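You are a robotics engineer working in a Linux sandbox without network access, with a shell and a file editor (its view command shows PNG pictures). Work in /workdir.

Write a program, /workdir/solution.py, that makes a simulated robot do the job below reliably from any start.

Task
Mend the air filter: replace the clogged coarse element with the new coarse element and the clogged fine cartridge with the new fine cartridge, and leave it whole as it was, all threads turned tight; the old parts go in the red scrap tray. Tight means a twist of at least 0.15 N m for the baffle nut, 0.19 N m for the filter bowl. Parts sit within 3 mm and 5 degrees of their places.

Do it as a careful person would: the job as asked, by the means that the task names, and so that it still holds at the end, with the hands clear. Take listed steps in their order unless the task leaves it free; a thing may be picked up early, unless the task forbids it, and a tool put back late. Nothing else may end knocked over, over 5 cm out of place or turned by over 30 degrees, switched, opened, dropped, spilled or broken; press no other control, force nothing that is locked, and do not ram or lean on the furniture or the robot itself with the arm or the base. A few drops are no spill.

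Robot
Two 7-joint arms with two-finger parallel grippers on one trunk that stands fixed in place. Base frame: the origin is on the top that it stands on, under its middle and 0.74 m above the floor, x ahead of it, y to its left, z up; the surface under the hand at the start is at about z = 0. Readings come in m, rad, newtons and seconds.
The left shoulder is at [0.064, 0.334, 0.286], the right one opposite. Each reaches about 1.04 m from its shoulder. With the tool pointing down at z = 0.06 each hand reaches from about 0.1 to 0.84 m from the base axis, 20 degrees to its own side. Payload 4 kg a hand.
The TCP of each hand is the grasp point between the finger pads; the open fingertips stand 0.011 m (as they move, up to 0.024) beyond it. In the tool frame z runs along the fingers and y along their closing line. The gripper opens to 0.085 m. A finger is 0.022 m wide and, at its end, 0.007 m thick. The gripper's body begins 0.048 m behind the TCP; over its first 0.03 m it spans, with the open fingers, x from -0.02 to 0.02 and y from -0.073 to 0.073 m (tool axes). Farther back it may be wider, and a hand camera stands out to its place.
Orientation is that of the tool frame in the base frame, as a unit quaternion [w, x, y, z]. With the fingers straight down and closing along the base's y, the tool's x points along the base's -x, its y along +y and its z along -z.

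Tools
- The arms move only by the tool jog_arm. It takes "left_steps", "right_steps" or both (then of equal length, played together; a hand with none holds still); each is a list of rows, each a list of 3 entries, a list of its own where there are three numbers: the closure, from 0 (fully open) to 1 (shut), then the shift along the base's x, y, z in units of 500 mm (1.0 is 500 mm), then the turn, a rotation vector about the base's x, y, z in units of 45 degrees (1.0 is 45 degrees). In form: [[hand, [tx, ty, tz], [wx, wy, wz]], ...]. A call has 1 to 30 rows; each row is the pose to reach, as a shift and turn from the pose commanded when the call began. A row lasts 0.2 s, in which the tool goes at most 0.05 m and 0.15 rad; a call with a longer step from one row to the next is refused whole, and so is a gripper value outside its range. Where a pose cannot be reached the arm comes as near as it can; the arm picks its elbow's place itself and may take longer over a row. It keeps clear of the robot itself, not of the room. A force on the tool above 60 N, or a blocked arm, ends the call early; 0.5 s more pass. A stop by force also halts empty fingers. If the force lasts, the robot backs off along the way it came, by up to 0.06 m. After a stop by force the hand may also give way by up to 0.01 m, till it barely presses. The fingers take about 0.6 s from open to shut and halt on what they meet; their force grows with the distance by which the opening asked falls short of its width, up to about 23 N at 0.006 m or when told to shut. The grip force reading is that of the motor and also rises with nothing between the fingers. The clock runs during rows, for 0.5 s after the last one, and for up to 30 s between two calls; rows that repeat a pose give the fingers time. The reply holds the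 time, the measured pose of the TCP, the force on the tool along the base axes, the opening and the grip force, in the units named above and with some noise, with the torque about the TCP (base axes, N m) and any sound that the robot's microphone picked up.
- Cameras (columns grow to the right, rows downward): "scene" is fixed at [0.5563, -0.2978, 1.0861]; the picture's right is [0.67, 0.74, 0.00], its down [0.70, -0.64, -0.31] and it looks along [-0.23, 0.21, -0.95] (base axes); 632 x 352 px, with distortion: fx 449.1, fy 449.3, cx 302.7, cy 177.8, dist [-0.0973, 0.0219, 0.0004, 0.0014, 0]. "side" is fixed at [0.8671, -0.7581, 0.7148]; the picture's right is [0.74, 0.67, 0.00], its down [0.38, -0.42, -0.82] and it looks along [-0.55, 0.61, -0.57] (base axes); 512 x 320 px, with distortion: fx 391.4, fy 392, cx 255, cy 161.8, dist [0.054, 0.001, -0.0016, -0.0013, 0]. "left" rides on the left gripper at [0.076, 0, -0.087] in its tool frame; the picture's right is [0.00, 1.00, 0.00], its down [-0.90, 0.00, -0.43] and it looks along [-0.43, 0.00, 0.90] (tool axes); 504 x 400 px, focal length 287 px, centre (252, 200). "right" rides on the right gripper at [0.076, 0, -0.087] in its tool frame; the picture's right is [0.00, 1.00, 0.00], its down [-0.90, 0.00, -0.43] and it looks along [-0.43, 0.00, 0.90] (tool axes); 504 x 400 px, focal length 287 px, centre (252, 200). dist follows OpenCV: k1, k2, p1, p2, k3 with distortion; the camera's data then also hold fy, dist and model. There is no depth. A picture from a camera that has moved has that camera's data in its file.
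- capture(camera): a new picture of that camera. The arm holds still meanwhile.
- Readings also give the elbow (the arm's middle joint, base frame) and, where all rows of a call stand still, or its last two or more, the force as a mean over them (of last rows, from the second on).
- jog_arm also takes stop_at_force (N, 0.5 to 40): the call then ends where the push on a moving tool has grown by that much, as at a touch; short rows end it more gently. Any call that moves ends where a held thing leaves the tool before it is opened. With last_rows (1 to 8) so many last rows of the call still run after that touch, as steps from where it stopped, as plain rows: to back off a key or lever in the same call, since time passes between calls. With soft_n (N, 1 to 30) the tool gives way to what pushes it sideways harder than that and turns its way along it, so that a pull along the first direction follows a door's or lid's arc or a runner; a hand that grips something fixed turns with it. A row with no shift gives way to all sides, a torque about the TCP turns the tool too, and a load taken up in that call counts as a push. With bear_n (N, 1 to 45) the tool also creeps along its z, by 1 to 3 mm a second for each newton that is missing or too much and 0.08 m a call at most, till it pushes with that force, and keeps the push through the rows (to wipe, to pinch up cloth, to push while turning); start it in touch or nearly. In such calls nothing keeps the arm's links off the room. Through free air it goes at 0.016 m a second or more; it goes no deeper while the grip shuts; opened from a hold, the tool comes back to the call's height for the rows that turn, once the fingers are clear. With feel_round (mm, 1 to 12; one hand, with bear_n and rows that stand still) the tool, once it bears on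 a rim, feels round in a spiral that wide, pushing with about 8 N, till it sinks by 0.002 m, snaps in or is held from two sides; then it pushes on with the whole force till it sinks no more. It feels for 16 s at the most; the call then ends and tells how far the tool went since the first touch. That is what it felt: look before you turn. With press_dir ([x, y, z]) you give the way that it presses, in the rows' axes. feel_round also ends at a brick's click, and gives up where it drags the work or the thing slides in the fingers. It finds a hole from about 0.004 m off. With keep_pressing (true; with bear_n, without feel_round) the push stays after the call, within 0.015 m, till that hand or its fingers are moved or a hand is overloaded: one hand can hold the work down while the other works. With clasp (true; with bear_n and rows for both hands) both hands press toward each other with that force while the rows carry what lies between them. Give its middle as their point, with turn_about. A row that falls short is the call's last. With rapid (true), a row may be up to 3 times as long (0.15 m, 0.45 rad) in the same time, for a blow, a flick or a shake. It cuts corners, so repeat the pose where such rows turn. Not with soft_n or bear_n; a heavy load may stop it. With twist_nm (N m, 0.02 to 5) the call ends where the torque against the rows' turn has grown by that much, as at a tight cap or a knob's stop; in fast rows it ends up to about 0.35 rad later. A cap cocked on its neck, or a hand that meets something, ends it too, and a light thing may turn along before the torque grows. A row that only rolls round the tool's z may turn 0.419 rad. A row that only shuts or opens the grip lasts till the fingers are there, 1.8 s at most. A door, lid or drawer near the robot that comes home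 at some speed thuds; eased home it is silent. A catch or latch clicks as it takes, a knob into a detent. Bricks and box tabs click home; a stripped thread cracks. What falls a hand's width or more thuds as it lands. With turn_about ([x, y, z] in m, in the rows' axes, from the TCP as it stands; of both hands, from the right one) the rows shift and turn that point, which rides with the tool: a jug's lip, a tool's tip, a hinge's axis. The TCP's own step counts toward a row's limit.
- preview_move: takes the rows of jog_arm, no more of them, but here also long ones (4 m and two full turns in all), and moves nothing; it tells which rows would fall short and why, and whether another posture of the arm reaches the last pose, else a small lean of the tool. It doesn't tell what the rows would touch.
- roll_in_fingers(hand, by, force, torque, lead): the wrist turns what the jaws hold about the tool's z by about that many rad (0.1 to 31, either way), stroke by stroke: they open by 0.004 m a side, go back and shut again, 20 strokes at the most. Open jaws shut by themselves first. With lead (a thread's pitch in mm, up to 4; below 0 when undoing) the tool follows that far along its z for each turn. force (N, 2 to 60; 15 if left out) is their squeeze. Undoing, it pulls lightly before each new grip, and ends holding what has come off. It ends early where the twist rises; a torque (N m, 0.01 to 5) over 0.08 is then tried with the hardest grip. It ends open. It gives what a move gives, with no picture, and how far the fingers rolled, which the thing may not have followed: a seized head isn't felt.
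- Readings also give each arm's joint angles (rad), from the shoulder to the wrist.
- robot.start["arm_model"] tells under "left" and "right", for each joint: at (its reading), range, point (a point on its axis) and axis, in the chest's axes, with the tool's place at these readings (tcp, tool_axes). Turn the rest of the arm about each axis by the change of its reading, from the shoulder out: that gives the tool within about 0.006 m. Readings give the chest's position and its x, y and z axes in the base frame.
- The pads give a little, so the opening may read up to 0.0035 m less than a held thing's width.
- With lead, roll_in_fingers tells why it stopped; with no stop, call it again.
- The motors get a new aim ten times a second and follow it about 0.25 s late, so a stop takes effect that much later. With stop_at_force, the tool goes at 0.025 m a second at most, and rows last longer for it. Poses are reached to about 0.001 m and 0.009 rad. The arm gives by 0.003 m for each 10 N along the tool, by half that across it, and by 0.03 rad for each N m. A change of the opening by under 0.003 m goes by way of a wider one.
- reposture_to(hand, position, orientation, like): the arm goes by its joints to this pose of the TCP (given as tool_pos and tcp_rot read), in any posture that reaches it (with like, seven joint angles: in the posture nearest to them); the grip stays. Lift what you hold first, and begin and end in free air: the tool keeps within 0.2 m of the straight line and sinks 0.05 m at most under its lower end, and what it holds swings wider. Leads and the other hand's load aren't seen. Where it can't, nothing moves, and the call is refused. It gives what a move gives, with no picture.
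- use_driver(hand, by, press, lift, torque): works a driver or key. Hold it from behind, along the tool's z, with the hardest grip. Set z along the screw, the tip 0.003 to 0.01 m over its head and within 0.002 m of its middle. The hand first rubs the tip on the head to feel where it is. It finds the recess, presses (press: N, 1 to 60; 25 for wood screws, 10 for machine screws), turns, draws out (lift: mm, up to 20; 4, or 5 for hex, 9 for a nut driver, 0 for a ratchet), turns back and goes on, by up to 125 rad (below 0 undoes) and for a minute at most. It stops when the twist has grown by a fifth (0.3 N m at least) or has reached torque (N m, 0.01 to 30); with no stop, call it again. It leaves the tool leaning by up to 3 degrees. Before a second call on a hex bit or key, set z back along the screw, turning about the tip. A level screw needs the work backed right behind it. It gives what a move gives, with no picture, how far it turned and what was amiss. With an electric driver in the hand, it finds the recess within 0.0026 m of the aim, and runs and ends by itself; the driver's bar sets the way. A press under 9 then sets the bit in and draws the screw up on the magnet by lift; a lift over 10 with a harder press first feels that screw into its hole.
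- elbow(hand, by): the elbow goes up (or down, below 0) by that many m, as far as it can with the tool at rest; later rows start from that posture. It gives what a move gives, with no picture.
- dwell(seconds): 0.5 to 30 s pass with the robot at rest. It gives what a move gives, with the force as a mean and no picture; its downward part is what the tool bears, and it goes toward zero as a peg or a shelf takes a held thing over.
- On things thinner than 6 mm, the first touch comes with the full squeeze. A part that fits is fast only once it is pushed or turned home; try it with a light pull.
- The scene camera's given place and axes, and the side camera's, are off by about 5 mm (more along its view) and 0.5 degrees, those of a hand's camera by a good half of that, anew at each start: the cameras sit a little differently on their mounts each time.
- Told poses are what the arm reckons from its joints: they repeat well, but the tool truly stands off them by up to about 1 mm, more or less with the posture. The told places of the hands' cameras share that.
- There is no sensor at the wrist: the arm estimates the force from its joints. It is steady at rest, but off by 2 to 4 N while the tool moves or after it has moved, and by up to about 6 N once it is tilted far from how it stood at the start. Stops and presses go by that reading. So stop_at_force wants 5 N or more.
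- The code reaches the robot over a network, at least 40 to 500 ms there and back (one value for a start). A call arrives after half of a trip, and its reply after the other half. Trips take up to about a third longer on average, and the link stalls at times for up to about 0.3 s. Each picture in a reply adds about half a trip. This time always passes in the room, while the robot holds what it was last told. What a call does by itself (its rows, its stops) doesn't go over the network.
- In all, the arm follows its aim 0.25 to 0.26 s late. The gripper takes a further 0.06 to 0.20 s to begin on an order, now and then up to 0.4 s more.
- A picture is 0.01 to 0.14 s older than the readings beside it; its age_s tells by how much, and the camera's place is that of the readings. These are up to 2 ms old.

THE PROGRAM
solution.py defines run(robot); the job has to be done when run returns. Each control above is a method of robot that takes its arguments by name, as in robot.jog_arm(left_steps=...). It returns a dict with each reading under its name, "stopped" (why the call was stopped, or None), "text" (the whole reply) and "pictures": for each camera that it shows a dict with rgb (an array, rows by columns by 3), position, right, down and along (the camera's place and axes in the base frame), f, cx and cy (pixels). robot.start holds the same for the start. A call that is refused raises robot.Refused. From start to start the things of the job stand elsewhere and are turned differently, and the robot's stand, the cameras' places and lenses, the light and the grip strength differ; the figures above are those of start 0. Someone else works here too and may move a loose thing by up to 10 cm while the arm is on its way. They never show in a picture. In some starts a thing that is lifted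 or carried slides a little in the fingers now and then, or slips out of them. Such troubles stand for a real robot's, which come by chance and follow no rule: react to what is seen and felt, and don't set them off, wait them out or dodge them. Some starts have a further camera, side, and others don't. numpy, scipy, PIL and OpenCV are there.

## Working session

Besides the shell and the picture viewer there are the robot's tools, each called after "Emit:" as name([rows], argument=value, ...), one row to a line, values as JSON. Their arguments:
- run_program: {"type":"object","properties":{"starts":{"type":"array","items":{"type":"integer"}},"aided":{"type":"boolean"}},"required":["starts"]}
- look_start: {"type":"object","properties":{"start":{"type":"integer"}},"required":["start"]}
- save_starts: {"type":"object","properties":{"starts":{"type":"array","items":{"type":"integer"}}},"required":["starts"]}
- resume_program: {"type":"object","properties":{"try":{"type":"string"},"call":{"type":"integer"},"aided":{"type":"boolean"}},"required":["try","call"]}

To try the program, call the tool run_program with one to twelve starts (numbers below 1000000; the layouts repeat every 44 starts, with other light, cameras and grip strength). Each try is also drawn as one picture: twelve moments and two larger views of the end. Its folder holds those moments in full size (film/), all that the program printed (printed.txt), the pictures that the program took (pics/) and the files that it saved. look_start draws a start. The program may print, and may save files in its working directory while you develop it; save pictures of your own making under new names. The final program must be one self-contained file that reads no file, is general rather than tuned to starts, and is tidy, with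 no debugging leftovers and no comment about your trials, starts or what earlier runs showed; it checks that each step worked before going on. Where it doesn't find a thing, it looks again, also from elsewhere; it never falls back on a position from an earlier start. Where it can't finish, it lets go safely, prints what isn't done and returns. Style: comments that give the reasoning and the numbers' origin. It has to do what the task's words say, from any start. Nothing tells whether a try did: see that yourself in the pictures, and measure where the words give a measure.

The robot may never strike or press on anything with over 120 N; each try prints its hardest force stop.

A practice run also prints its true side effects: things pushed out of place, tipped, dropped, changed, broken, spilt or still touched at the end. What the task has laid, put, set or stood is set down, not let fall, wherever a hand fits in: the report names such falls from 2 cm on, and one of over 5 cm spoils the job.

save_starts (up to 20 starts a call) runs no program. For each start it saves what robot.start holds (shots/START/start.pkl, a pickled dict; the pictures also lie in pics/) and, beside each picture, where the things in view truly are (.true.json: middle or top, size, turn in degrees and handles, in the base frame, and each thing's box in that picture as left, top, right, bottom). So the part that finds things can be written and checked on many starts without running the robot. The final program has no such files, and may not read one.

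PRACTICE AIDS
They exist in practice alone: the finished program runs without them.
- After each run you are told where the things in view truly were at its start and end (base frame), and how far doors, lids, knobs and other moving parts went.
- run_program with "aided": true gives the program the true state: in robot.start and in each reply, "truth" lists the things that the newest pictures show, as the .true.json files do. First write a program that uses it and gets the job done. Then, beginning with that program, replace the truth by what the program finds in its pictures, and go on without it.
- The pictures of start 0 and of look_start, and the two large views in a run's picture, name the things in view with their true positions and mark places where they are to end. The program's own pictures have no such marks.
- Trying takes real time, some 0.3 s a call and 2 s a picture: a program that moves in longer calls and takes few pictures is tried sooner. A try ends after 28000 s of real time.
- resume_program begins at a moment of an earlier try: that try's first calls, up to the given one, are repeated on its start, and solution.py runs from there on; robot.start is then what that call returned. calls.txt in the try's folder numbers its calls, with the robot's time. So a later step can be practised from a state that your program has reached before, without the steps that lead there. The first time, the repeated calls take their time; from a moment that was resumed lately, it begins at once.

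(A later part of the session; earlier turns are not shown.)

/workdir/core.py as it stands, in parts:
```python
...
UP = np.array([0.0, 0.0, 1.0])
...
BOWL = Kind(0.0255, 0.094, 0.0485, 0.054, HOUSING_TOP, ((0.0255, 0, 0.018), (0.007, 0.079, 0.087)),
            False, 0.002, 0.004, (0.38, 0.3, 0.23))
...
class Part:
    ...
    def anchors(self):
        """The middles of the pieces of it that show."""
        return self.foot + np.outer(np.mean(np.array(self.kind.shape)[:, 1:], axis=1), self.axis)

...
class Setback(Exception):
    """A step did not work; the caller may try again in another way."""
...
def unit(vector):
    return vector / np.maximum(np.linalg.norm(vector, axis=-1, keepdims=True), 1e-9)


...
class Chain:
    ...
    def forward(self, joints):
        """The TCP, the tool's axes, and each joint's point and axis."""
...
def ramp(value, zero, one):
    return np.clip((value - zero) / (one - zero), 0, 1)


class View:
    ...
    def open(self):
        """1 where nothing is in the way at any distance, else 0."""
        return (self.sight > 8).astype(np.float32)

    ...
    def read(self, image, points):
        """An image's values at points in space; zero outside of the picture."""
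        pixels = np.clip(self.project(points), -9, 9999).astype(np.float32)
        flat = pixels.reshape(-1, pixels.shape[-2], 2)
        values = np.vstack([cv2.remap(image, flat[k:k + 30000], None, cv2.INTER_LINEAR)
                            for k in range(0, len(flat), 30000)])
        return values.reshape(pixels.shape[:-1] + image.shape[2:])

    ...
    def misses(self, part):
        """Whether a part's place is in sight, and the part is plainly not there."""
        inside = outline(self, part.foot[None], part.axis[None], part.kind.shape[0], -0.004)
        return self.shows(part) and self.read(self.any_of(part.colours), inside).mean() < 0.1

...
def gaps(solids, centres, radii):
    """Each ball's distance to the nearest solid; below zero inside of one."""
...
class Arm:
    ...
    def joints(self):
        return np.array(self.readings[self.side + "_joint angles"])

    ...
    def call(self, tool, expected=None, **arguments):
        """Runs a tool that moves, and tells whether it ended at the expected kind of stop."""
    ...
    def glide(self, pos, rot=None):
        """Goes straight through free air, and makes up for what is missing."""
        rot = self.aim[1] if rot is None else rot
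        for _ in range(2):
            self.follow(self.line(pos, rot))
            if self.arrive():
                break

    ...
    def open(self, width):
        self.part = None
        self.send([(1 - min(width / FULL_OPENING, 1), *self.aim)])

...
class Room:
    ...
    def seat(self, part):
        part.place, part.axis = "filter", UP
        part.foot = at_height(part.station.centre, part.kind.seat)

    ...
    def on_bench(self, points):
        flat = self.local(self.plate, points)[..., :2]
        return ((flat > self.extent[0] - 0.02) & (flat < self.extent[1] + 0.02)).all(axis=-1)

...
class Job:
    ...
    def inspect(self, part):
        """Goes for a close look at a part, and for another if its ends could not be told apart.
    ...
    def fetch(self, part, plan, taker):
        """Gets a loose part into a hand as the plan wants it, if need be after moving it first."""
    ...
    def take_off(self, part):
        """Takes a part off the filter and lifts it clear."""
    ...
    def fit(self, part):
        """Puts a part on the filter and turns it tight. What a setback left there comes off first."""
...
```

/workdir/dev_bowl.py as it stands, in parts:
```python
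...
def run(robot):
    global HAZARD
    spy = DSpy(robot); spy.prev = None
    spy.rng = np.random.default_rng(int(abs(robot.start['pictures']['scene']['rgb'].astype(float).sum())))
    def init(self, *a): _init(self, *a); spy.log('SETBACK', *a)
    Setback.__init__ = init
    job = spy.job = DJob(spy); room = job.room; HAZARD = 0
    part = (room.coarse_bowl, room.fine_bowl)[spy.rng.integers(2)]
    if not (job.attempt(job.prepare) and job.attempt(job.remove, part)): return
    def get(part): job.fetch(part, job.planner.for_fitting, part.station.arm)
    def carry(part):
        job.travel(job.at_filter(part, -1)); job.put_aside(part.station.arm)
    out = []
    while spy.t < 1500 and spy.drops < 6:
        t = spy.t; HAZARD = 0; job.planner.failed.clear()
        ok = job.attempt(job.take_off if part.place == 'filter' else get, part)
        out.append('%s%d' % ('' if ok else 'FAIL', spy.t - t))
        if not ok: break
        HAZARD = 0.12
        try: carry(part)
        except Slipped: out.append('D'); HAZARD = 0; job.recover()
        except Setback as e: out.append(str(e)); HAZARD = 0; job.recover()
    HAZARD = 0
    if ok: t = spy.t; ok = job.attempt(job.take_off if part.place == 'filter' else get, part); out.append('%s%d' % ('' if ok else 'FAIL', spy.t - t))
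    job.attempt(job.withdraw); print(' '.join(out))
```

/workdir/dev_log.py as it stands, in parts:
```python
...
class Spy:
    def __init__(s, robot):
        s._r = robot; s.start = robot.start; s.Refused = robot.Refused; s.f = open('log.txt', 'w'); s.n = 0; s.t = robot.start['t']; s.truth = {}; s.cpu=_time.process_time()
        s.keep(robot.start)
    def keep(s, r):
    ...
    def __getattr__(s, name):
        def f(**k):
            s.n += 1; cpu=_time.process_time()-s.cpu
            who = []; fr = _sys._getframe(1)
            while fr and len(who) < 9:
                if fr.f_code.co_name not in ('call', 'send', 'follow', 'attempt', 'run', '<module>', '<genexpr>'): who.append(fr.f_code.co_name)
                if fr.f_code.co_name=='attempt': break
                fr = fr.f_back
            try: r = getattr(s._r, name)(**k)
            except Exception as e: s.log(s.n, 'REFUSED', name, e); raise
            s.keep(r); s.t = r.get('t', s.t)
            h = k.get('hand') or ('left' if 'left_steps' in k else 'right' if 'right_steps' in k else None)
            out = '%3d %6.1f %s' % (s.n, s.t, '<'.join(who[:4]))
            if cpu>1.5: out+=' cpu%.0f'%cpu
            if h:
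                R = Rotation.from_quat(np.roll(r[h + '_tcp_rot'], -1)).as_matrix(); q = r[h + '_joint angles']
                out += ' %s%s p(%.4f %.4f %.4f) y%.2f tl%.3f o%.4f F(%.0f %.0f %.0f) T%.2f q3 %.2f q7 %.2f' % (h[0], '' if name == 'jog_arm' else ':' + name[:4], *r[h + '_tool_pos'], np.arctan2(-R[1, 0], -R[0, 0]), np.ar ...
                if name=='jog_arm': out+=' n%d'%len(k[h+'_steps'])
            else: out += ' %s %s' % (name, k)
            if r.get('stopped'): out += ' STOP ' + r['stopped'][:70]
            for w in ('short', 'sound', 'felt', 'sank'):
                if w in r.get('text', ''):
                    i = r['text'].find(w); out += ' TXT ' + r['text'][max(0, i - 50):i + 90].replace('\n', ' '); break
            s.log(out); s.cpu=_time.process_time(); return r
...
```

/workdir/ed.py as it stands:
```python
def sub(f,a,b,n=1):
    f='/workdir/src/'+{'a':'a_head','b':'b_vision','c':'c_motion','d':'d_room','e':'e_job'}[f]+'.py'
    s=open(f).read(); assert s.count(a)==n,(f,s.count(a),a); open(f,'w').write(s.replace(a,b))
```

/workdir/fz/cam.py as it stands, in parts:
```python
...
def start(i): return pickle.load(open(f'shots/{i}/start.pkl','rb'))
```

```bash
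cd /workdir && cat cam.py lay.py | head -60; cat mock.py
```

```text
import numpy as np,cv2,json,pickle,glob
def project(c,P):
    P=np.asarray(P,float); d=P-np.asarray(c['position'])
    z=d@np.asarray(c['along']); x=d@np.asarray(c['right'])/z; y=d@np.asarray(c['down'])/z
    if 'dist' in c:
        k1,k2,p1,p2,k3=c['dist']; r2=x*x+y*y; g=1+k1*r2+k2*r2*r2+k3*r2**3
        x,y=x*g+2*p1*x*y+p2*(r2+2*x*x),y*g+p1*(r2+2*y*y)+2*p2*x*y
    return np.stack([c['f']*x+c['cx'],c.get('fy',c['f'])*y+c['cy']],-1)
def load(f):
    c=json.load(open(f.replace('.png','.json'))); c['rgb']=cv2.imread(f)[...,::-1].copy(); return c
def truth(i):
    th={}
    for f in glob.glob(f'shots/{i}/pics/*.true.json'):
        for t in json.load(open(f))['things']:
            if 'centre' in t: th[t['name']]=t
            elif 'top' in t and t['name'] not in th: th[t['name']]=dict(t,centre=t['top'])
    return th
def frame(i):
    t=truth(i)['clogged fine cartridge']; a=np.radians(t['yaw']); u=np.array([np.cos(a),np.sin(a),0]); v=np.array([-u[1],u[0],0])
    o=np.array(t['centre'])-0.052*u; o[2]=0
    return o,u,v
def start(i): return pickle.load(open(f'shots/{i}/start.pkl','rb'))
import json,pickle,numpy as np,glob
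for i in range(48):
    s=pickle.load(open(f'shots/{i}/start.pkl','rb'))
    th={}
    for f in glob.glob(f'shots/{i}/pics/*.true.json'):
        for t in json.load(open(f))['things']:
            if 'centre' in t: th[t['name']]=t
            elif 'top' in t and t['name'] not in th: th[t['name']]=dict(t,centre=t['top'])
    def g(n): 
        t=th.get(n); return '(%6.3f %6.3f)'%tuple(t['centre'][:2]) if t else '      --       '
    print('%2d'%i,len(s['pictures']),'C',g('clogged coarse element'),'F',g('clogged fine cartridge'),'nc',g('new coarse element'),'nf',g('new fine cartridge'),'tray',g('red scrap tray'),'leaf',g('filter leaflet'),th.get('filter leaflet',{}).get('yaw'), [k for k in th if k not in ('clogged coarse element','clogged fine cartridge','new coarse element','new fine cartridge','red scrap tray','filter leaflet','baffle nut','filter bowl')], th.get('new fine cartridge',{}).get('tilt'),th.get('new coarse element',{}).get('tilt'))
import sys,time,traceback,os
os.environ['OMP_NUM_THREADS']='1';os.environ['OPENBLAS_NUM_THREADS']='1'
import numpy as np, cam, core
from core import *
class Refused(Exception): pass
class Mock:
    Refused=Refused
    def __init__(s,i):
        s.start=cam.start(i); s.i=i; s.T=cam.truth(i); s.o,s.u,s.v=cam.frame(i)
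        s.ch={h:Chain(s.start,h) for h in('left','right')}
        s.q={h:np.array(s.start[h+'_joint angles']) for h in s.ch}
        s.aim={h:[x[0] for x in s.ch[h].forward(s.q[h])[:2]] for h in s.ch}
        s.op={h:0.085 for h in s.ch}; s.held={h:None for h in s.ch}; s.t=0; s.n=0; s.log=[]; s.maxq3=0; s.repost=0; s.falls=[]; s.grips=0
        C,F=s.o-0.052*s.u,s.o+0.052*s.u
        def P(kind,xy,st,on): return dict(kind=kind,foot=at_height(xy,kind.seat if on else 0),st=st,on=on,rise=0.,axis=UP.copy())
        s.P={"coarse filter's bowl":P(BOWL,C,C,1),"fine filter's bowl":P(BOWL,F,F,1),'baffle nut':P(NUT,C,C,1),'clogged element':P(ELEMENT,C,C,1),'clogged cartridge':P(CARTRIDGE,F,F,1),
             'new element':P(ELEMENT,s.T['new coarse element']['centre'],C,0),'new cartridge':P(CARTRIDGE,s.T['new fine cartridge']['centre'],F,0)}
        s.tray=np.r_[s.T['red scrap tray']['centre'][:2],np.arctan2(s.u[1],s.u[0])] if 'red scrap tray' in s.T else np.r_[(s.o+0.26*s.u)[:2],np.arctan2(s.u[1],s.u[0])]
    def reply(s,stopped=None):
        r=dict(stopped=stopped,text='',t=s.t); s.n+=1
        for h in s.ch:
            p,R=(x[0] for x in s.ch[h].forward(s.q[h])[:2])
            r[h+'_tool_pos']=p.tolist(); r[h+'_tcp_rot']=np.roll(Rotation.from_matrix(R).as_quat(),1).tolist(); r[h+'_joint angles']=s.q[h].tolist(); r[h+'_opening']=s.op[h]; r[h+'_contact_force']=[0,0,0]
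        return r
    def ik(s,h,pos,rot):
        q=s.q[h].copy(); ch=s.ch[h]
        for _ in range(30):
            t,R,pts,ax=(x[0] for x in ch.forward(q))
            e=np.r_[pos-t,rotation_vector(rot@R.T)]
            if np.abs(e).max()<2e-5: break
            J=np.hstack([np.cross(ax,t-pts),ax]).T
            d=J.T@np.linalg.solve(J@J.T+1e-5*np.eye(6),e); q+=d/max(1,np.abs(d).max()/0.1)
            q=np.clip(q,ch.low,ch.high)
        s.q[h]=q; s.maxq3=max(s.maxq3,abs(q[2]))
    def pose(s,h): return [x[0] for x in s.ch[h].forward(s.q[h])[:2]]
    def grip(s,h,c):
        want=0.085*(1-c); p,R=s.pose(h)
        if s.held[h]:
            if want>s.op[h]:
                P=s.held[h][0]; s.held[h]=None; k=P['kind']; a=P['axis']; mid=P['foot']+a*k.height/2
                if mid[2]<0.06:
                    st=abs(a[2])>0.7; a=np.sign(1 if k.reversible else a[2])*UP if st else unit(at_height(a,0)); z=s.floor(mid)+(k.height/2 if st else k.radius)
                    s.falls.append(mid[2]-z); P['axis']=a; P['foot']=at_height(mid,z)-a*k.height/2
            else: return
        for n,P in s.P.items():
            k=P['kind']; tip=p+0.017*R[:,2]; d=tip-P['foot']; al=d@P['axis']; w=k.height if abs(P['axis']@R[:,1])>0.7 else k.width
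            if np.linalg.norm(d-al*P['axis'])<0.014 and 0<al<k.height+0.004 and want<w<s.op[h]+0.001:
                s.held[h]=(P,(P['foot']-p)@R,P['axis']@R); s.op[h]=w; s.grips+=1; return
        s.op[h]=want
    def floor(s,f): return 0.004 if (np.abs(((f-at_height(s.tray,0))@spin(s.tray[2]))[:2])<TRAY[:2]).all() else 0
    def support(s,P):
        f=P['foot']; k=P['kind']; a=P['axis']
        if np.linalg.norm((f-P['st'])[:2])<0.01: return k.seat+k.travel+max(0,-a[2])*k.height
        return s.floor(f)+max(0,-a[2])*k.height+k.radius*np.sqrt(max(0,1-a[2]**2))
    def jog_arm(s,left_steps=None,right_steps=None,stop_at_force=None,twist_nm=None,bear_n=None,feel_round=None):
        h='left' if left_steps else 'right'; rows=left_steps or right_steps
        if not 1<=len(rows)<=30: raise Refused('rows %d'%len(rows))
        p0,R0=s.aim[h]; lp,lR=p0,R0; tg=[]
        for c,t,w in rows:
            p,R=p0+0.5*np.array(t),rotation(np.array(w)*np.pi/4)@R0; rv=rotation_vector(R@lR.T)
            roll=np.linalg.norm(np.cross(rv,R[:,2]))<0.01
            if np.linalg.norm(p-lp)>0.05 or np.linalg.norm(rv)>(0.419 if roll else 0.15) or not 0<=c<=1: raise Refused('step too long %.3f %.3f'%(np.linalg.norm(p-lp),np.linalg.norm(rv)))
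            tg.append((c,p,R)); lp,lR=p,R
        s.t+=0.8
        for c,p,R in tg:
            cp,cR=s.pose(h); s.t+=max(0.2,np.linalg.norm(p-cp)/0.025 if stop_at_force else 0); stop=None; o=s.op[h]
            H=s.held[h]
            if H:
                P=H[0]; k=P['kind']; turn=rotation_vector(R@cR.T)[2]; foot=p+R@H[1]
                if k.pitch and np.linalg.norm((foot-P['st'])[:2])<0.01 and not P['on'] and P['foot'][2]<k.seat+k.travel+0.0005 and turn<-0.01: P['on']=1; P['rise']=k.travel
                if k.pitch and P['on']:
                    P['rise']+=turn*k.pitch/TURN
                    if P['rise']<0:
                        P['rise']=0
                        if twist_nm: stop='the torque grew by the amount asked'
                    if P['rise']>k.travel: P['on']=0
                    p=at_height(p,k.seat+P['rise']-(R@H[1])[2])
                else:
                    P['foot']=foot; P['axis']=R@H[2]; z=s.support(P)
                    if foot[2]<z:
                        p=p+(z-foot[2])*UP
                        if stop_at_force: stop='the force on the tool changed by as much as was asked'
                P['foot']=p+R@H[1]
            s.ik(h,p,R); s.grip(h,c); s.t+=abs(s.op[h]-o)*12
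            s.log.append((h,s.q['left'].copy(),s.q['right'].copy()))
            if stop: s.aim[h]=s.pose(h); return s.reply(stop)
        s.aim[h]=[p,R] if np.linalg.norm(s.pose(h)[0]-tg[-1][1])<0.0001 else list(tg[-1][1:])
        return s.reply()
    def reposture_to(s,hand,position,orientation,like):
        s.q[hand]=np.array(like); s.aim[hand]=s.pose(hand); s.t+=5; s.repost+=1
        if s.held[hand]: p,R=s.aim[hand]; s.held[hand][0]['foot']=p+R@s.held[hand][1]; s.held[hand][0]['axis']=R@s.held[hand][2]
        return s.reply()
    def roll_in_fingers(s,hand,by,force,torque):
        s.grip(hand,1); P=s.held[hand][0]; P['rise']-=by*P['kind'].pitch/TURN; s.t+=16; s.grip(hand,0.3); t=P['rise']<=0; P['rise']=max(P['rise'],0); s.aim[hand]=s.pose(hand)
        return s.reply('the twist at the wrist rose to the torque asked for' if t else None)
    def dwell(s,seconds): s.t+=seconds; return s.reply()
    def capture(s,camera): s.t+=0.5; return dict(pictures={camera:s.start['pictures'][camera]})
Room.note_clutter=lambda *a: None
class MJob(Job):
    live=False
    def view(s,c,p):
        if not s.live: s.V=getattr(s,'V',{}); s.V[c]=super().view(c,p)
        return s.V[c]
    def prepare(s):
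        s.survey(); s.live=True; m=s.robot; r=s.room
        s.seen=(r.tray is not None,r.new_element.place,r.new_cartridge.place,r.leaflet is not None,round(float(r.bin_score),2),r.extent.round(2).tolist())
        s.perr=np.r_[1000*(r.plate[:2]-m.o[:2]),np.degrees((r.plate[2]-np.arctan2(m.u[1],m.u[0])+np.pi)%TURN-np.pi)].round()
        r.set_plate(np.r_[m.o[:2],np.arctan2(m.u[1],m.u[0])])
        s.choose_arms(); s.approach(s.at_filter(r.coarse_bowl,1)); s.spot_tray(0)
        for p in (r.new_element,r.new_cartridge): s.spot_part(p,0)
    def spot_tray(s,v):
        if not s.live: return super().spot_tray(v)
        s.room.tray=s.robot.tray.copy(); return True
    def look_around(s,reach,skip=None): return s
    def shows(s,p): return True
    def look(s,c): s.robot.t+=0.5; return s.V['scene']
    def check_tray(s,v): pass
    def spot_part(s,part,v,near=0):
        if not s.live: return super().spot_part(part,v,near)
        part.foot=s.robot.P[part.name]['foot'].copy(); part.axis=s.robot.P[part.name]['axis'].copy(); part.sure=True
        if part.kind.reversible and part.axis[2]<-0.5: part.turn_over()
        part.place="tray" if s.room.in_tray(part.middle) else "bench"; return True
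    def attempt(s,step,*a):
        t=s.robot.t; c=time.process_time(); ok=super().attempt(step,*a); s.times=getattr(s,'times',[])+[(round(s.robot.t-t),round(time.process_time()-c))]; return ok
if __name__=='__main__':
    for i in eval(sys.argv[1]):
        m=Mock(i); j=MJob(m); c=time.process_time()
        try: j.run()
        except Exception: traceback.print_exc()
        print('==',i,'t %.0f calls %d cpu %.0f q3 %.2f rep %d'%(m.t,m.n,time.process_time()-c,m.maxq3,m.repost),[x.arm and x.arm.side for x in (j.room.coarse,j.room.fine)],getattr(j,'perr',0),getattr(j,'seen',0),getattr(j,'times',0) if len(sys.argv)>2 else '',flush=True)
```

```bash
cd /workdir && cp core.py solution.py && cat >> solution.py <<'E'

def run(robot):
    s = robot.start
    print({k: s[k] for k in s if 'joint' in k or 'elbow' in k or 'tool_pos' in k}); print(s.get('text'))
E
sed -n 205,218p runs/041_start2260/calls.txt
```

```text
205 531.9 s jog_arm
206 536.2 s jog_arm
207 537.9 s jog_arm
208 538.1 s capture
209 545.6 s reposture_to
210 546.6 s jog_arm
211 546.8 s capture
212 548.8 s capture
213 550.9 s capture
214 556.3 s reposture_to
215 557.2 s jog_arm
216 564.1 s reposture_to
217 570.5 s reposture_to
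218 573.5 s reposture_to
```

Emit:
resume_program(try="041_start2260", call=216, aided=true)

```text
start 2260: the program ran to its end; ended at 565 s after 0 calls; force stops 0; side effects: none; picture: runs/042_start2260/film.png
truly, at the start (base frame, m): new coarse element middle [0.259, -0.229, 0.017], turned 135.0 degrees; new fine cartridge middle [0.262, -0.388, 0.028], turned -74.0 degrees; baffle nut middle [0.15, -0.232, 0.102], turned 90.0 degrees; filter bowl middle [0.15, -0.232, 0.109], turned 90.0 degrees; filter bowl middle [0.15, -0.128, 0.109], turned 90.0 degrees; clogged coarse element middle [0.15, -0.232, 0.079], turned 90.0 degrees; clogged fine cartridge middle [0.15, -0.128, 0.09], turned 90.0 degrees; red scrap tray top [0.145, 0.08, 0.004], turned 90.0 degrees
truly, at the end (base frame, m): new coarse element middle [0.259, -0.229, 0.017], turned 135.0 degrees; new fine cartridge middle [0.262, -0.388, 0.028], turned -74.0 degrees; baffle nut middle [0.15, -0.232, 0.102], turned 90.0 degrees; filter bowl middle [0.234, -0.194, 0.047], turned 75.0 degrees; filter bowl middle [0.15, -0.128, 0.109], turned 90.0 degrees; clogged coarse element middle [0.15, -0.232, 0.079], turned 90.0 degrees; clogged fine cartridge middle [0.15, -0.128, 0.09], turned 90.0 degrees; red scrap tray top [0.145, 0.08, 0.004], turned 90.0 degrees; filter leaflet middle [-0.13, -0.298, 0.133], turned 83.0 degrees; red scrap tray middle [0.145, 0.08, 0.018], turned 90.0 degrees
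{'left_tool_pos': [0.3562, 0.0325, 0.34], 'left_joint angles': [0.777, 0.26, -0.009, 1.447, 0.0, 1.435, -0.002], 'left_elbow': [0.141, 0.2579, 0.692], 'right_tool_pos': [-0.1895, -0.2264, 0.43], 'right_joint angles': [2.594, -0.101, -0.126, 1.559, -0.016, 1.679, -1.021], 'right_elbow': [0.1, -0.3481, 0.7041]}
t: 565.0
left_tool_pos: [0.3562, 0.0325, 0.34]
left_tcp_rot: [0.001, 0.924, -0.382, 0.0]
left_contact_force: [0.2, -0.3, 2.7]
left_wrist_torque: [0.22, 0.15, -0.02]
left_opening: 0.0496
left_gripper_force: 0.0
left_joint angles: [0.777, 0.26, -0.009, 1.447, 0.0, 1.435, -0.002]
left_elbow: [0.141, 0.2579, 0.692]
right_tool_pos: [-0.1895, -0.2264, 0.43]
right_tcp_rot: [-0.002, 0.66, 0.751, -0.002]
right_contact_force: [-0.3, -0.1, 0.9]
right_wrist_torque: [-0.1, -0.1, 0.26]
right_opening: 0.0853
right_gripper_force: 0.1
right_joint angles: [2.594, -0.101, -0.126, 1.559, -0.016, 1.679, -1.021]
right_elbow: [0.1, -0.3481, 0.7041]
chest position: [-0.0002, -0.0, 0.2857]
chest axes: [[1.0, 0.0, 0.0], [0.0, 1.0, 0.0], [0.0, 0.0, 1.0]]
```

```bash
cd /workdir && cp -r src src_v4 && python - <<'E'
from ed import sub
sub('c','''        Led by its hand, the arm lets the elbow stray by up to 0.1 m. So it goes by the joints if
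        the elbow has strayed already, or is to pass that close to something.
        """
        joints, self.way_out = self.joints, UP
        dense = np.vstack([np.linspace(one, other, 500)
                           for one, other in zip([joints] + path, path)])
        tcp, tool, points, _ = self.chain.forward(dense)
        if abs(joints[2]) > 0.4 or abs(joints[4]) > 1.9 or gaps(solids, points[:, 3], 0.06).min() < 0.1:
            for posture in path:
                tcp, tool = (item[0] for item in self.chain.forward(posture)[:2])
                self.call("reposture_to", hand=self.side, position=tcp.tolist(),
                          orientation=np.roll(Rotation.from_matrix(tool).as_quat(), 1).tolist(),
                          like=posture.tolist())
            return self.glide(pos, rot)
''','''        Led by its hand, the arm lets the elbow stray by 0.1 m, and more in a wide swing. So it goes
        by the joints if the elbow has strayed already, is to swing wide or passes close to something.
        """
        joints, self.way_out = self.joints, UP
        legs = list(zip([joints] + path, path))
        dense = np.vstack([np.linspace(*leg, 500) for leg in legs])
        tcp, tool, points, _ = self.chain.forward(dense)
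        if (abs(joints[2]) > 0.4 or abs(joints[4]) > 1.9 or np.ptp(dense[:, 0]) > 1.2
                or gaps(solids, points[:, 3], 0.06).min() < 0.1):
            for leg in legs:
                self.reposture(*leg)
            return self.glide(pos, rot)
''')
sub('c','''    def drive(self, path, pos, rot, solids):
''','''    def reposture(self, start, goal):
        """Goes by the joints, in short hops: on a long one the robot may take a detour of its own."""
        postures = np.linspace(start, goal, int(np.abs(goal - start)[:6].max() / 0.6) + 2)[1:]
        for posture, tcp, tool in zip(postures, *self.chain.forward(postures)[:2]):
            self.call("reposture_to", hand=self.side, position=tcp.tolist(), like=posture.tolist(),
                      orientation=np.roll(Rotation.from_matrix(tool).as_quat(), 1).tolist())

    def drive(self, path, pos, rot, solids):
''')
sub('d','''        return ((flat > self.extent[0] - 0.02) & (flat < self.extent[1] + 0.02)).all(axis=-1)
''','''        return ((flat > self.extent[0]) & (flat < self.extent[1])).all(axis=-1)
''')
sub('d','''(np.arange(low - 0.02, high + 0.02, 0.004) for low, high in self.extent.T))''','''(np.arange(low, high, 0.004) for low, high in self.extent.T))''')
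sub('e','''            if gaps(fixtures, fit.middle, 0) < min(kind.radius, kind.height / 2) - 0.008:
                continue
''','''            if (gaps(fixtures, fit.middle, 0) < min(kind.radius, kind.height / 2) - 0.008
                    or not room.on_bench(fit.anchors[0])):
                continue
''')
sub('d','''        if not part.sure:
            effort += 4 * ramp(np.abs(unit(sight) @ part.axis), 0.6, 0.4)
''','''        end_on = np.abs(unit(sight) @ part.axis)
        if not part.sure:
            effort += 4 * ramp(end_on, 0.6, 0.4)
        if part.kind is BOWL:       # its collar is faint when seen through its dome
            effort += 3 * ramp(end_on, 0.85, 0.95)
''')
sub('e','''                if self.inspect(part):
                    return
                part.foot, part.axis = last.foot, last.axis
''','''                if not self.inspect(part):
                    part.foot, part.axis = last.foot, last.axis
                elif part.upright and np.linalg.norm((part.foot - part.station.centre)[:2]) < 0.012:
                    self.room.seat(part)
                    raise Setback(f"the {part.name} has fallen onto its place")
                else:
                    return
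''')
sub('e','''            if part.fallen:
                part.place = "lost"
            elif not self.room.coarse.felt:''','''            if part.fallen:
                part.misses.append(part.middle)
                part.place = "lost"
            elif not self.room.coarse.felt:''')
E
python - <<'E'
s=open('/workdir/dev_bowl.py').read()
s=s.replace("""    def get(part): job.fetch(part, job.planner.for_fitting, part.station.arm)
""","""    def get(part): job.take_off(part) if part.place == 'filter' else job.fetch(part, job.planner.for_fitting, part.station.arm)
""").replace("job.take_off if part.place == 'filter' else get","get")
open('/workdir/dev_bowl.py','w').write(s)
s=open('/workdir/dev_log.py').read()
s=s.replace("""            try: r = getattr(s._r, name)(**k)
""","""            t0 = s.t; q0 = s.q.get(k.get('hand'))
            try: r = getattr(s._r, name)(**k)
""").replace("""                if name=='jog_arm': out+=' n%d'%len(k[h+'_steps'])
""","""                if name=='jog_arm': out+=' n%d'%len(k[h+'_steps'])
                if name=='reposture_to': out+=' dq %.2f %.2f dt %.1f off %.2f'%(np.abs(np.array(q)-q0)[:6].max(),abs(q[6]-q0[6]),s.t-t0-cpu,np.abs(np.array(q)-k['like']).max())
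                s.q[h]=q
""").replace("s.cpu=_time.process_time()\n        s.keep","s.cpu=_time.process_time(); s.q={h:robot.start[h+'_joint angles'] for h in ('left','right')}\n        s.keep")
open('/workdir/dev_log.py','w').write(s)
E
./build.sh dev_log.py dev_drop.py dev_bowl.py; cat fuzz.py; cat roll.py; timeout 550 python mock.py '[0,1,2,4,6,16,18,29,32]'
```

```text
2388 solution.py
import signal,sys,time,traceback,os,io,contextlib
from mock import *
def _al(*a): raise TimeoutError('cpu')
signal.signal(signal.SIGALRM,_al)
def trial(i,seed,verbose=False):
    rng=np.random.default_rng([i,seed]); m=Mock(i); j=MJob(m); r=j.room
    j.prepare()
    for P in (r.coarse,r.fine): P.felt=True
    # state: take bowl(s) off quickly, without moving
    name=rng.choice(['new element','new cartridge','clogged element','clogged cartridge','baffle nut',"coarse filter's bowl"],p=[.22,.22,.14,.14,.14,.14])
    part=[p for p in r.parts if p.name==name][0]; k=part.kind
    off=[r.coarse_bowl]+([r.fine_bowl] if 'cartridge' in name else [])+([r.nut] if 'element' in name else [])
    for p in off:
        if p is part: continue
        pts=j.planner.handy_spots(p,p.station.arm,p.station.arm)[0]; p.place='bench'; p.foot=pts[0].copy(); m.P[p.name].update(foot=pts[0].copy(),on=0)
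    if name=='new element': r.old_element.place='tray'; r.old_element.foot=at_height(r.tray,0.004); m.P['clogged element'].update(foot=r.old_element.foot.copy(),on=0)
    if name=='new cartridge': r.old_cartridge.place='tray'; r.old_cartridge.foot=at_height(r.tray,0.004); m.P['clogged cartridge'].update(foot=r.old_cartridge.foot.copy(),on=0)
    part.place='lost'
    sol=[(a,b,c,0.0 if d<0.02 else d,e) for a,b,c,d,e in j.planner.solids(j.arms[0])+[rod(*it) for it in column(j.arms[0].chain)]]
    mode=rng.choice(['lying','stand','flip'],p=[.8,.1,.1]) if k is not NUT else rng.choice(['lying','stand'],p=[.25,.75])
    touch=rng.random()<0.35
    def pose(xy,h):
        a=spin(h)[:,0] if mode=='lying' else UP*(-1 if mode=='flip' and k is CARTRIDGE else 1)
        z=r.floor(at_height(xy,0))+(k.radius if mode=='lying' else k.height/2)
        return at_height(xy,z)-a*k.height/2,a
    def gap(xy,h):
        f,a=pose(xy,h); b=part_balls(k,f,a); g=gaps(sol,b[:,:3],b[:,3]).min()
        return g
    while True:
        xy=m.o[:2]+rng.normal(size=2)*0.16; h=rng.uniform(0,TURN)
        if not r.on_bench(at_height(xy,0)) or r.floor(at_height(xy,0))>0.0045 or gap(xy,h)<0.002: continue
        if touch:
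            d=spin(h+np.pi/2)[:2,0]; n=0
            while gap(xy+0.002*d,h)>0 and n<100: xy=xy+0.002*d; n+=1
            if n==100 or not r.on_bench(at_height(xy,0)) or r.floor(at_height(xy,0))>0.0045: continue
        break
    f,a=pose(xy,h); m.P[name].update(foot=f,axis=a,on=0); j.spot_part(part,0); part.fallen=True
    loc=r.local(r.plate,part.middle)[:2].round(2); t0=m.t; c0=time.process_time(); out=io.StringIO()
    with contextlib.redirect_stdout(out):
        signal.alarm(90)
        try: ok=j.attempt(j.scrap if 'clogged' in name else j.fit,part)
        except Exception: ok=False; traceback.print_exc(file=out)
    signal.alarm(0); P=m.P[name]; good=ok and ('clogged' in name or P['axis'][2]>0.99 or (k.reversible and P['axis'][2]<-0.99))
    lines=out.getvalue().strip().split('\n') if out.getvalue() else []
    print('OK ' if good else 'BAD',i,seed,name,mode,'touch' if touch else '',part.place,'xy',xy.round(3),'h %.2f'%h,'uv',loc,'t %.0f cpu %.0f'%(m.t-t0,time.process_time()-c0),'fall %.3f'%max(m.falls+[0]),'grips',m.grips,'nset',len(lines),(lines[0][:80]+' | '+lines[-1][:80]) if lines else '',flush=True)
    if verbose: print(out.getvalue())
    return j,m
if __name__=='__main__':
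    for i,s in eval(sys.argv[1]): trial(i,s,len(sys.argv)>2)
"""where rolled parts end, and whether they can be got at"""
import sys,pickle,collections,multiprocessing,io,contextlib
from mock import *
def setup(i):
    m=Mock(i); j=MJob(m); j.prepare(); r=j.room
    for P in (r.coarse,r.fine): P.felt=True
    for p in (r.new_element,r.new_cartridge): p.place='lost'
    r.coarse_bowl.place=r.nut.place=r.old_element.place='lost'
    return m,j
def true_solids(j): return [(a,b,c,0.0 if d<0.02 else d,e) for a,b,c,d,e in j.planner.furniture()]
def sample(j,rng,part):
    r=j.room; k=part.kind; sol=true_solids(j)
    def pose(xy,h):
        a=spin(h)[:,0]; return at_height(xy,r.floor(at_height(xy,0))+k.radius)-a*k.height/2,a
    def gap(xy,h): b=part_balls(k,*pose(xy,h)); return gaps(sol,b[:,:3],b[:,3]).min()
    while True:
        st=(r.coarse,r.fine)[rng.integers(2)].centre[:2]; b=rng.uniform(0,TURN); xy=st+rng.uniform(0.05,0.16)*spin(b)[:2,0]
        d=b+rng.normal()*0.8; h=d+np.pi/2+np.pi*rng.integers(2)
        if r.floor(at_height(xy,0))<0.01 and gap(xy,h)>0: break
    step=0.003*spin(d)[:2,0]; touch=False
    for _ in range(int(rng.exponential(0.16)/0.003)):
        if not r.on_bench(at_height(xy+8*step,0)) and gap(xy+8*step,h)>0.02: return None
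        if gap(xy+step,h)<0:
            touch=True
            for _ in range(rng.integers(0,25)):   # swings round against the obstacle
                o=max((gap(xy+step/2,h+e),e) for e in (-0.04,0.04))
                if o[0]<0: break
                xy,h=xy+step/2,h+o[1]
            xy=xy-rng.integers(0,4)*step*(rng.random()<0.5)
            break
        xy=xy+step
    return (*pose(xy,h),touch)
def work(i):
    with contextlib.redirect_stdout(io.StringIO()): m,j=setup(i)
    r=j.room; rng=np.random.default_rng(i); out=[]
    for part in (r.coarse_bowl,)*8+(r.new_cartridge,)*4+(r.new_element,)*4:
        s=sample(j,rng,part)
        if s is None: out.append((i,part.name,'off',None,None)); continue
        part.foot,part.axis,touch=s; part.place='bench'; part.fallen=True
        out.append((i,part.name,judge(j,part),part.foot.copy(),part.axis.copy())); part.place='lost'
    return out
def judge(j,part):
    g=j.planner.any_grasps(part,j.arms[0])
    if g: return 'ok' if g[0][0].cost<5 else 'tight'
    if hasattr(j.planner,'drag') and j.planner.drag(part): return 'drag'
    return 'none'
if __name__=='__main__':
    with multiprocessing.Pool(2) as P: res=sum(P.map(work,range(44)),[])
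    pickle.dump(res,open('/tmp/roll.pkl','wb')); c=collections.defaultdict(collections.Counter)
    for x in res: c[x[1]][x[2]]+=1
    for k in c: print(k,dict(c[k]))
Both inserts are replaced, all threads are tight, the old parts are in the tray.
== 0 t 810 calls 251 cpu 10 q3 1.15 rep 22 ['right', 'right'] [ 1. 11.  0.] (True, 'bench', 'bench', True, 0.51, [[-0.6, -0.33], [0.6, 0.53]]) 
Both inserts are replaced, all threads are tight, the old parts are in the tray.
== 1 t 922 calls 285 cpu 12 q3 0.74 rep 40 ['left', 'left'] [ 2.  9. -0.] (True, 'bench', 'bench', True, 0.62, [[-0.6, -0.32], [0.61, 0.53]]) 
Both inserts are replaced, all threads are tight, the old parts are in the tray.
== 2 t 819 calls 253 cpu 10 q3 0.74 rep 23 ['right', 'right'] [3. 1. 0.] (True, 'bench', 'bench', True, 0.65, [[-0.6, -0.32], [0.6, 0.53]]) 
Both inserts are replaced, all threads are tight, the old parts are in the tray.
== 4 t 826 calls 248 cpu 7 q3 0.80 rep 30 ['right', 'right'] [ 1. 12. -2.] (True, 'bench', 'bench', True, 0.73, [[-0.61, -0.33], [0.6, 0.55]]) 
Both inserts are replaced, all threads are tight, the old parts are in the tray.
== 6 t 798 calls 240 cpu 7 q3 0.75 rep 26 ['right', 'right'] [6. 1. 1.] (True, 'bench', 'bench', True, 1.0, [[-0.6, -0.31], [0.59, 0.54]]) 
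Both inserts are replaced, all threads are tight, the old parts are in the tray.
== 16 t 919 calls 300 cpu 9 q3 0.88 rep 20 ['left', 'left'] [ 1.  4. -1.] (True, 'bench', 'bench', True, 0.62, [[-0.61, -0.31], [0.6, 0.53]]) 
Both inserts are replaced, all threads are tight, the old parts are in the tray.
== 18 t 929 calls 278 cpu 10 q3 0.77 rep 42 ['left', 'left'] [-1. -0.  0.] (True, 'bench', 'bench', True, 0.77, [[-0.6, -0.32], [0.61, 0.52]]) 
Both inserts are replaced, all threads are tight, the old parts are in the tray.
== 29 t 870 calls 270 cpu 11 q3 1.07 rep 27 ['right', 'right'] [-1. -6. -2.] (True, 'bench', 'bench', True, 0.62, [[-0.6, -0.32], [0.6, 0.54]]) 
Both inserts are replaced, all threads are tight, the old parts are in the tray.
== 32 t 760 calls 236 cpu 9 q3 0.82 rep 17 ['left', 'left'] [-0.  6. -0.] (True, 'bench', 'bench', True, 0.71, [[-0.56, -0.32], [0.6, 0.54]]) 
```

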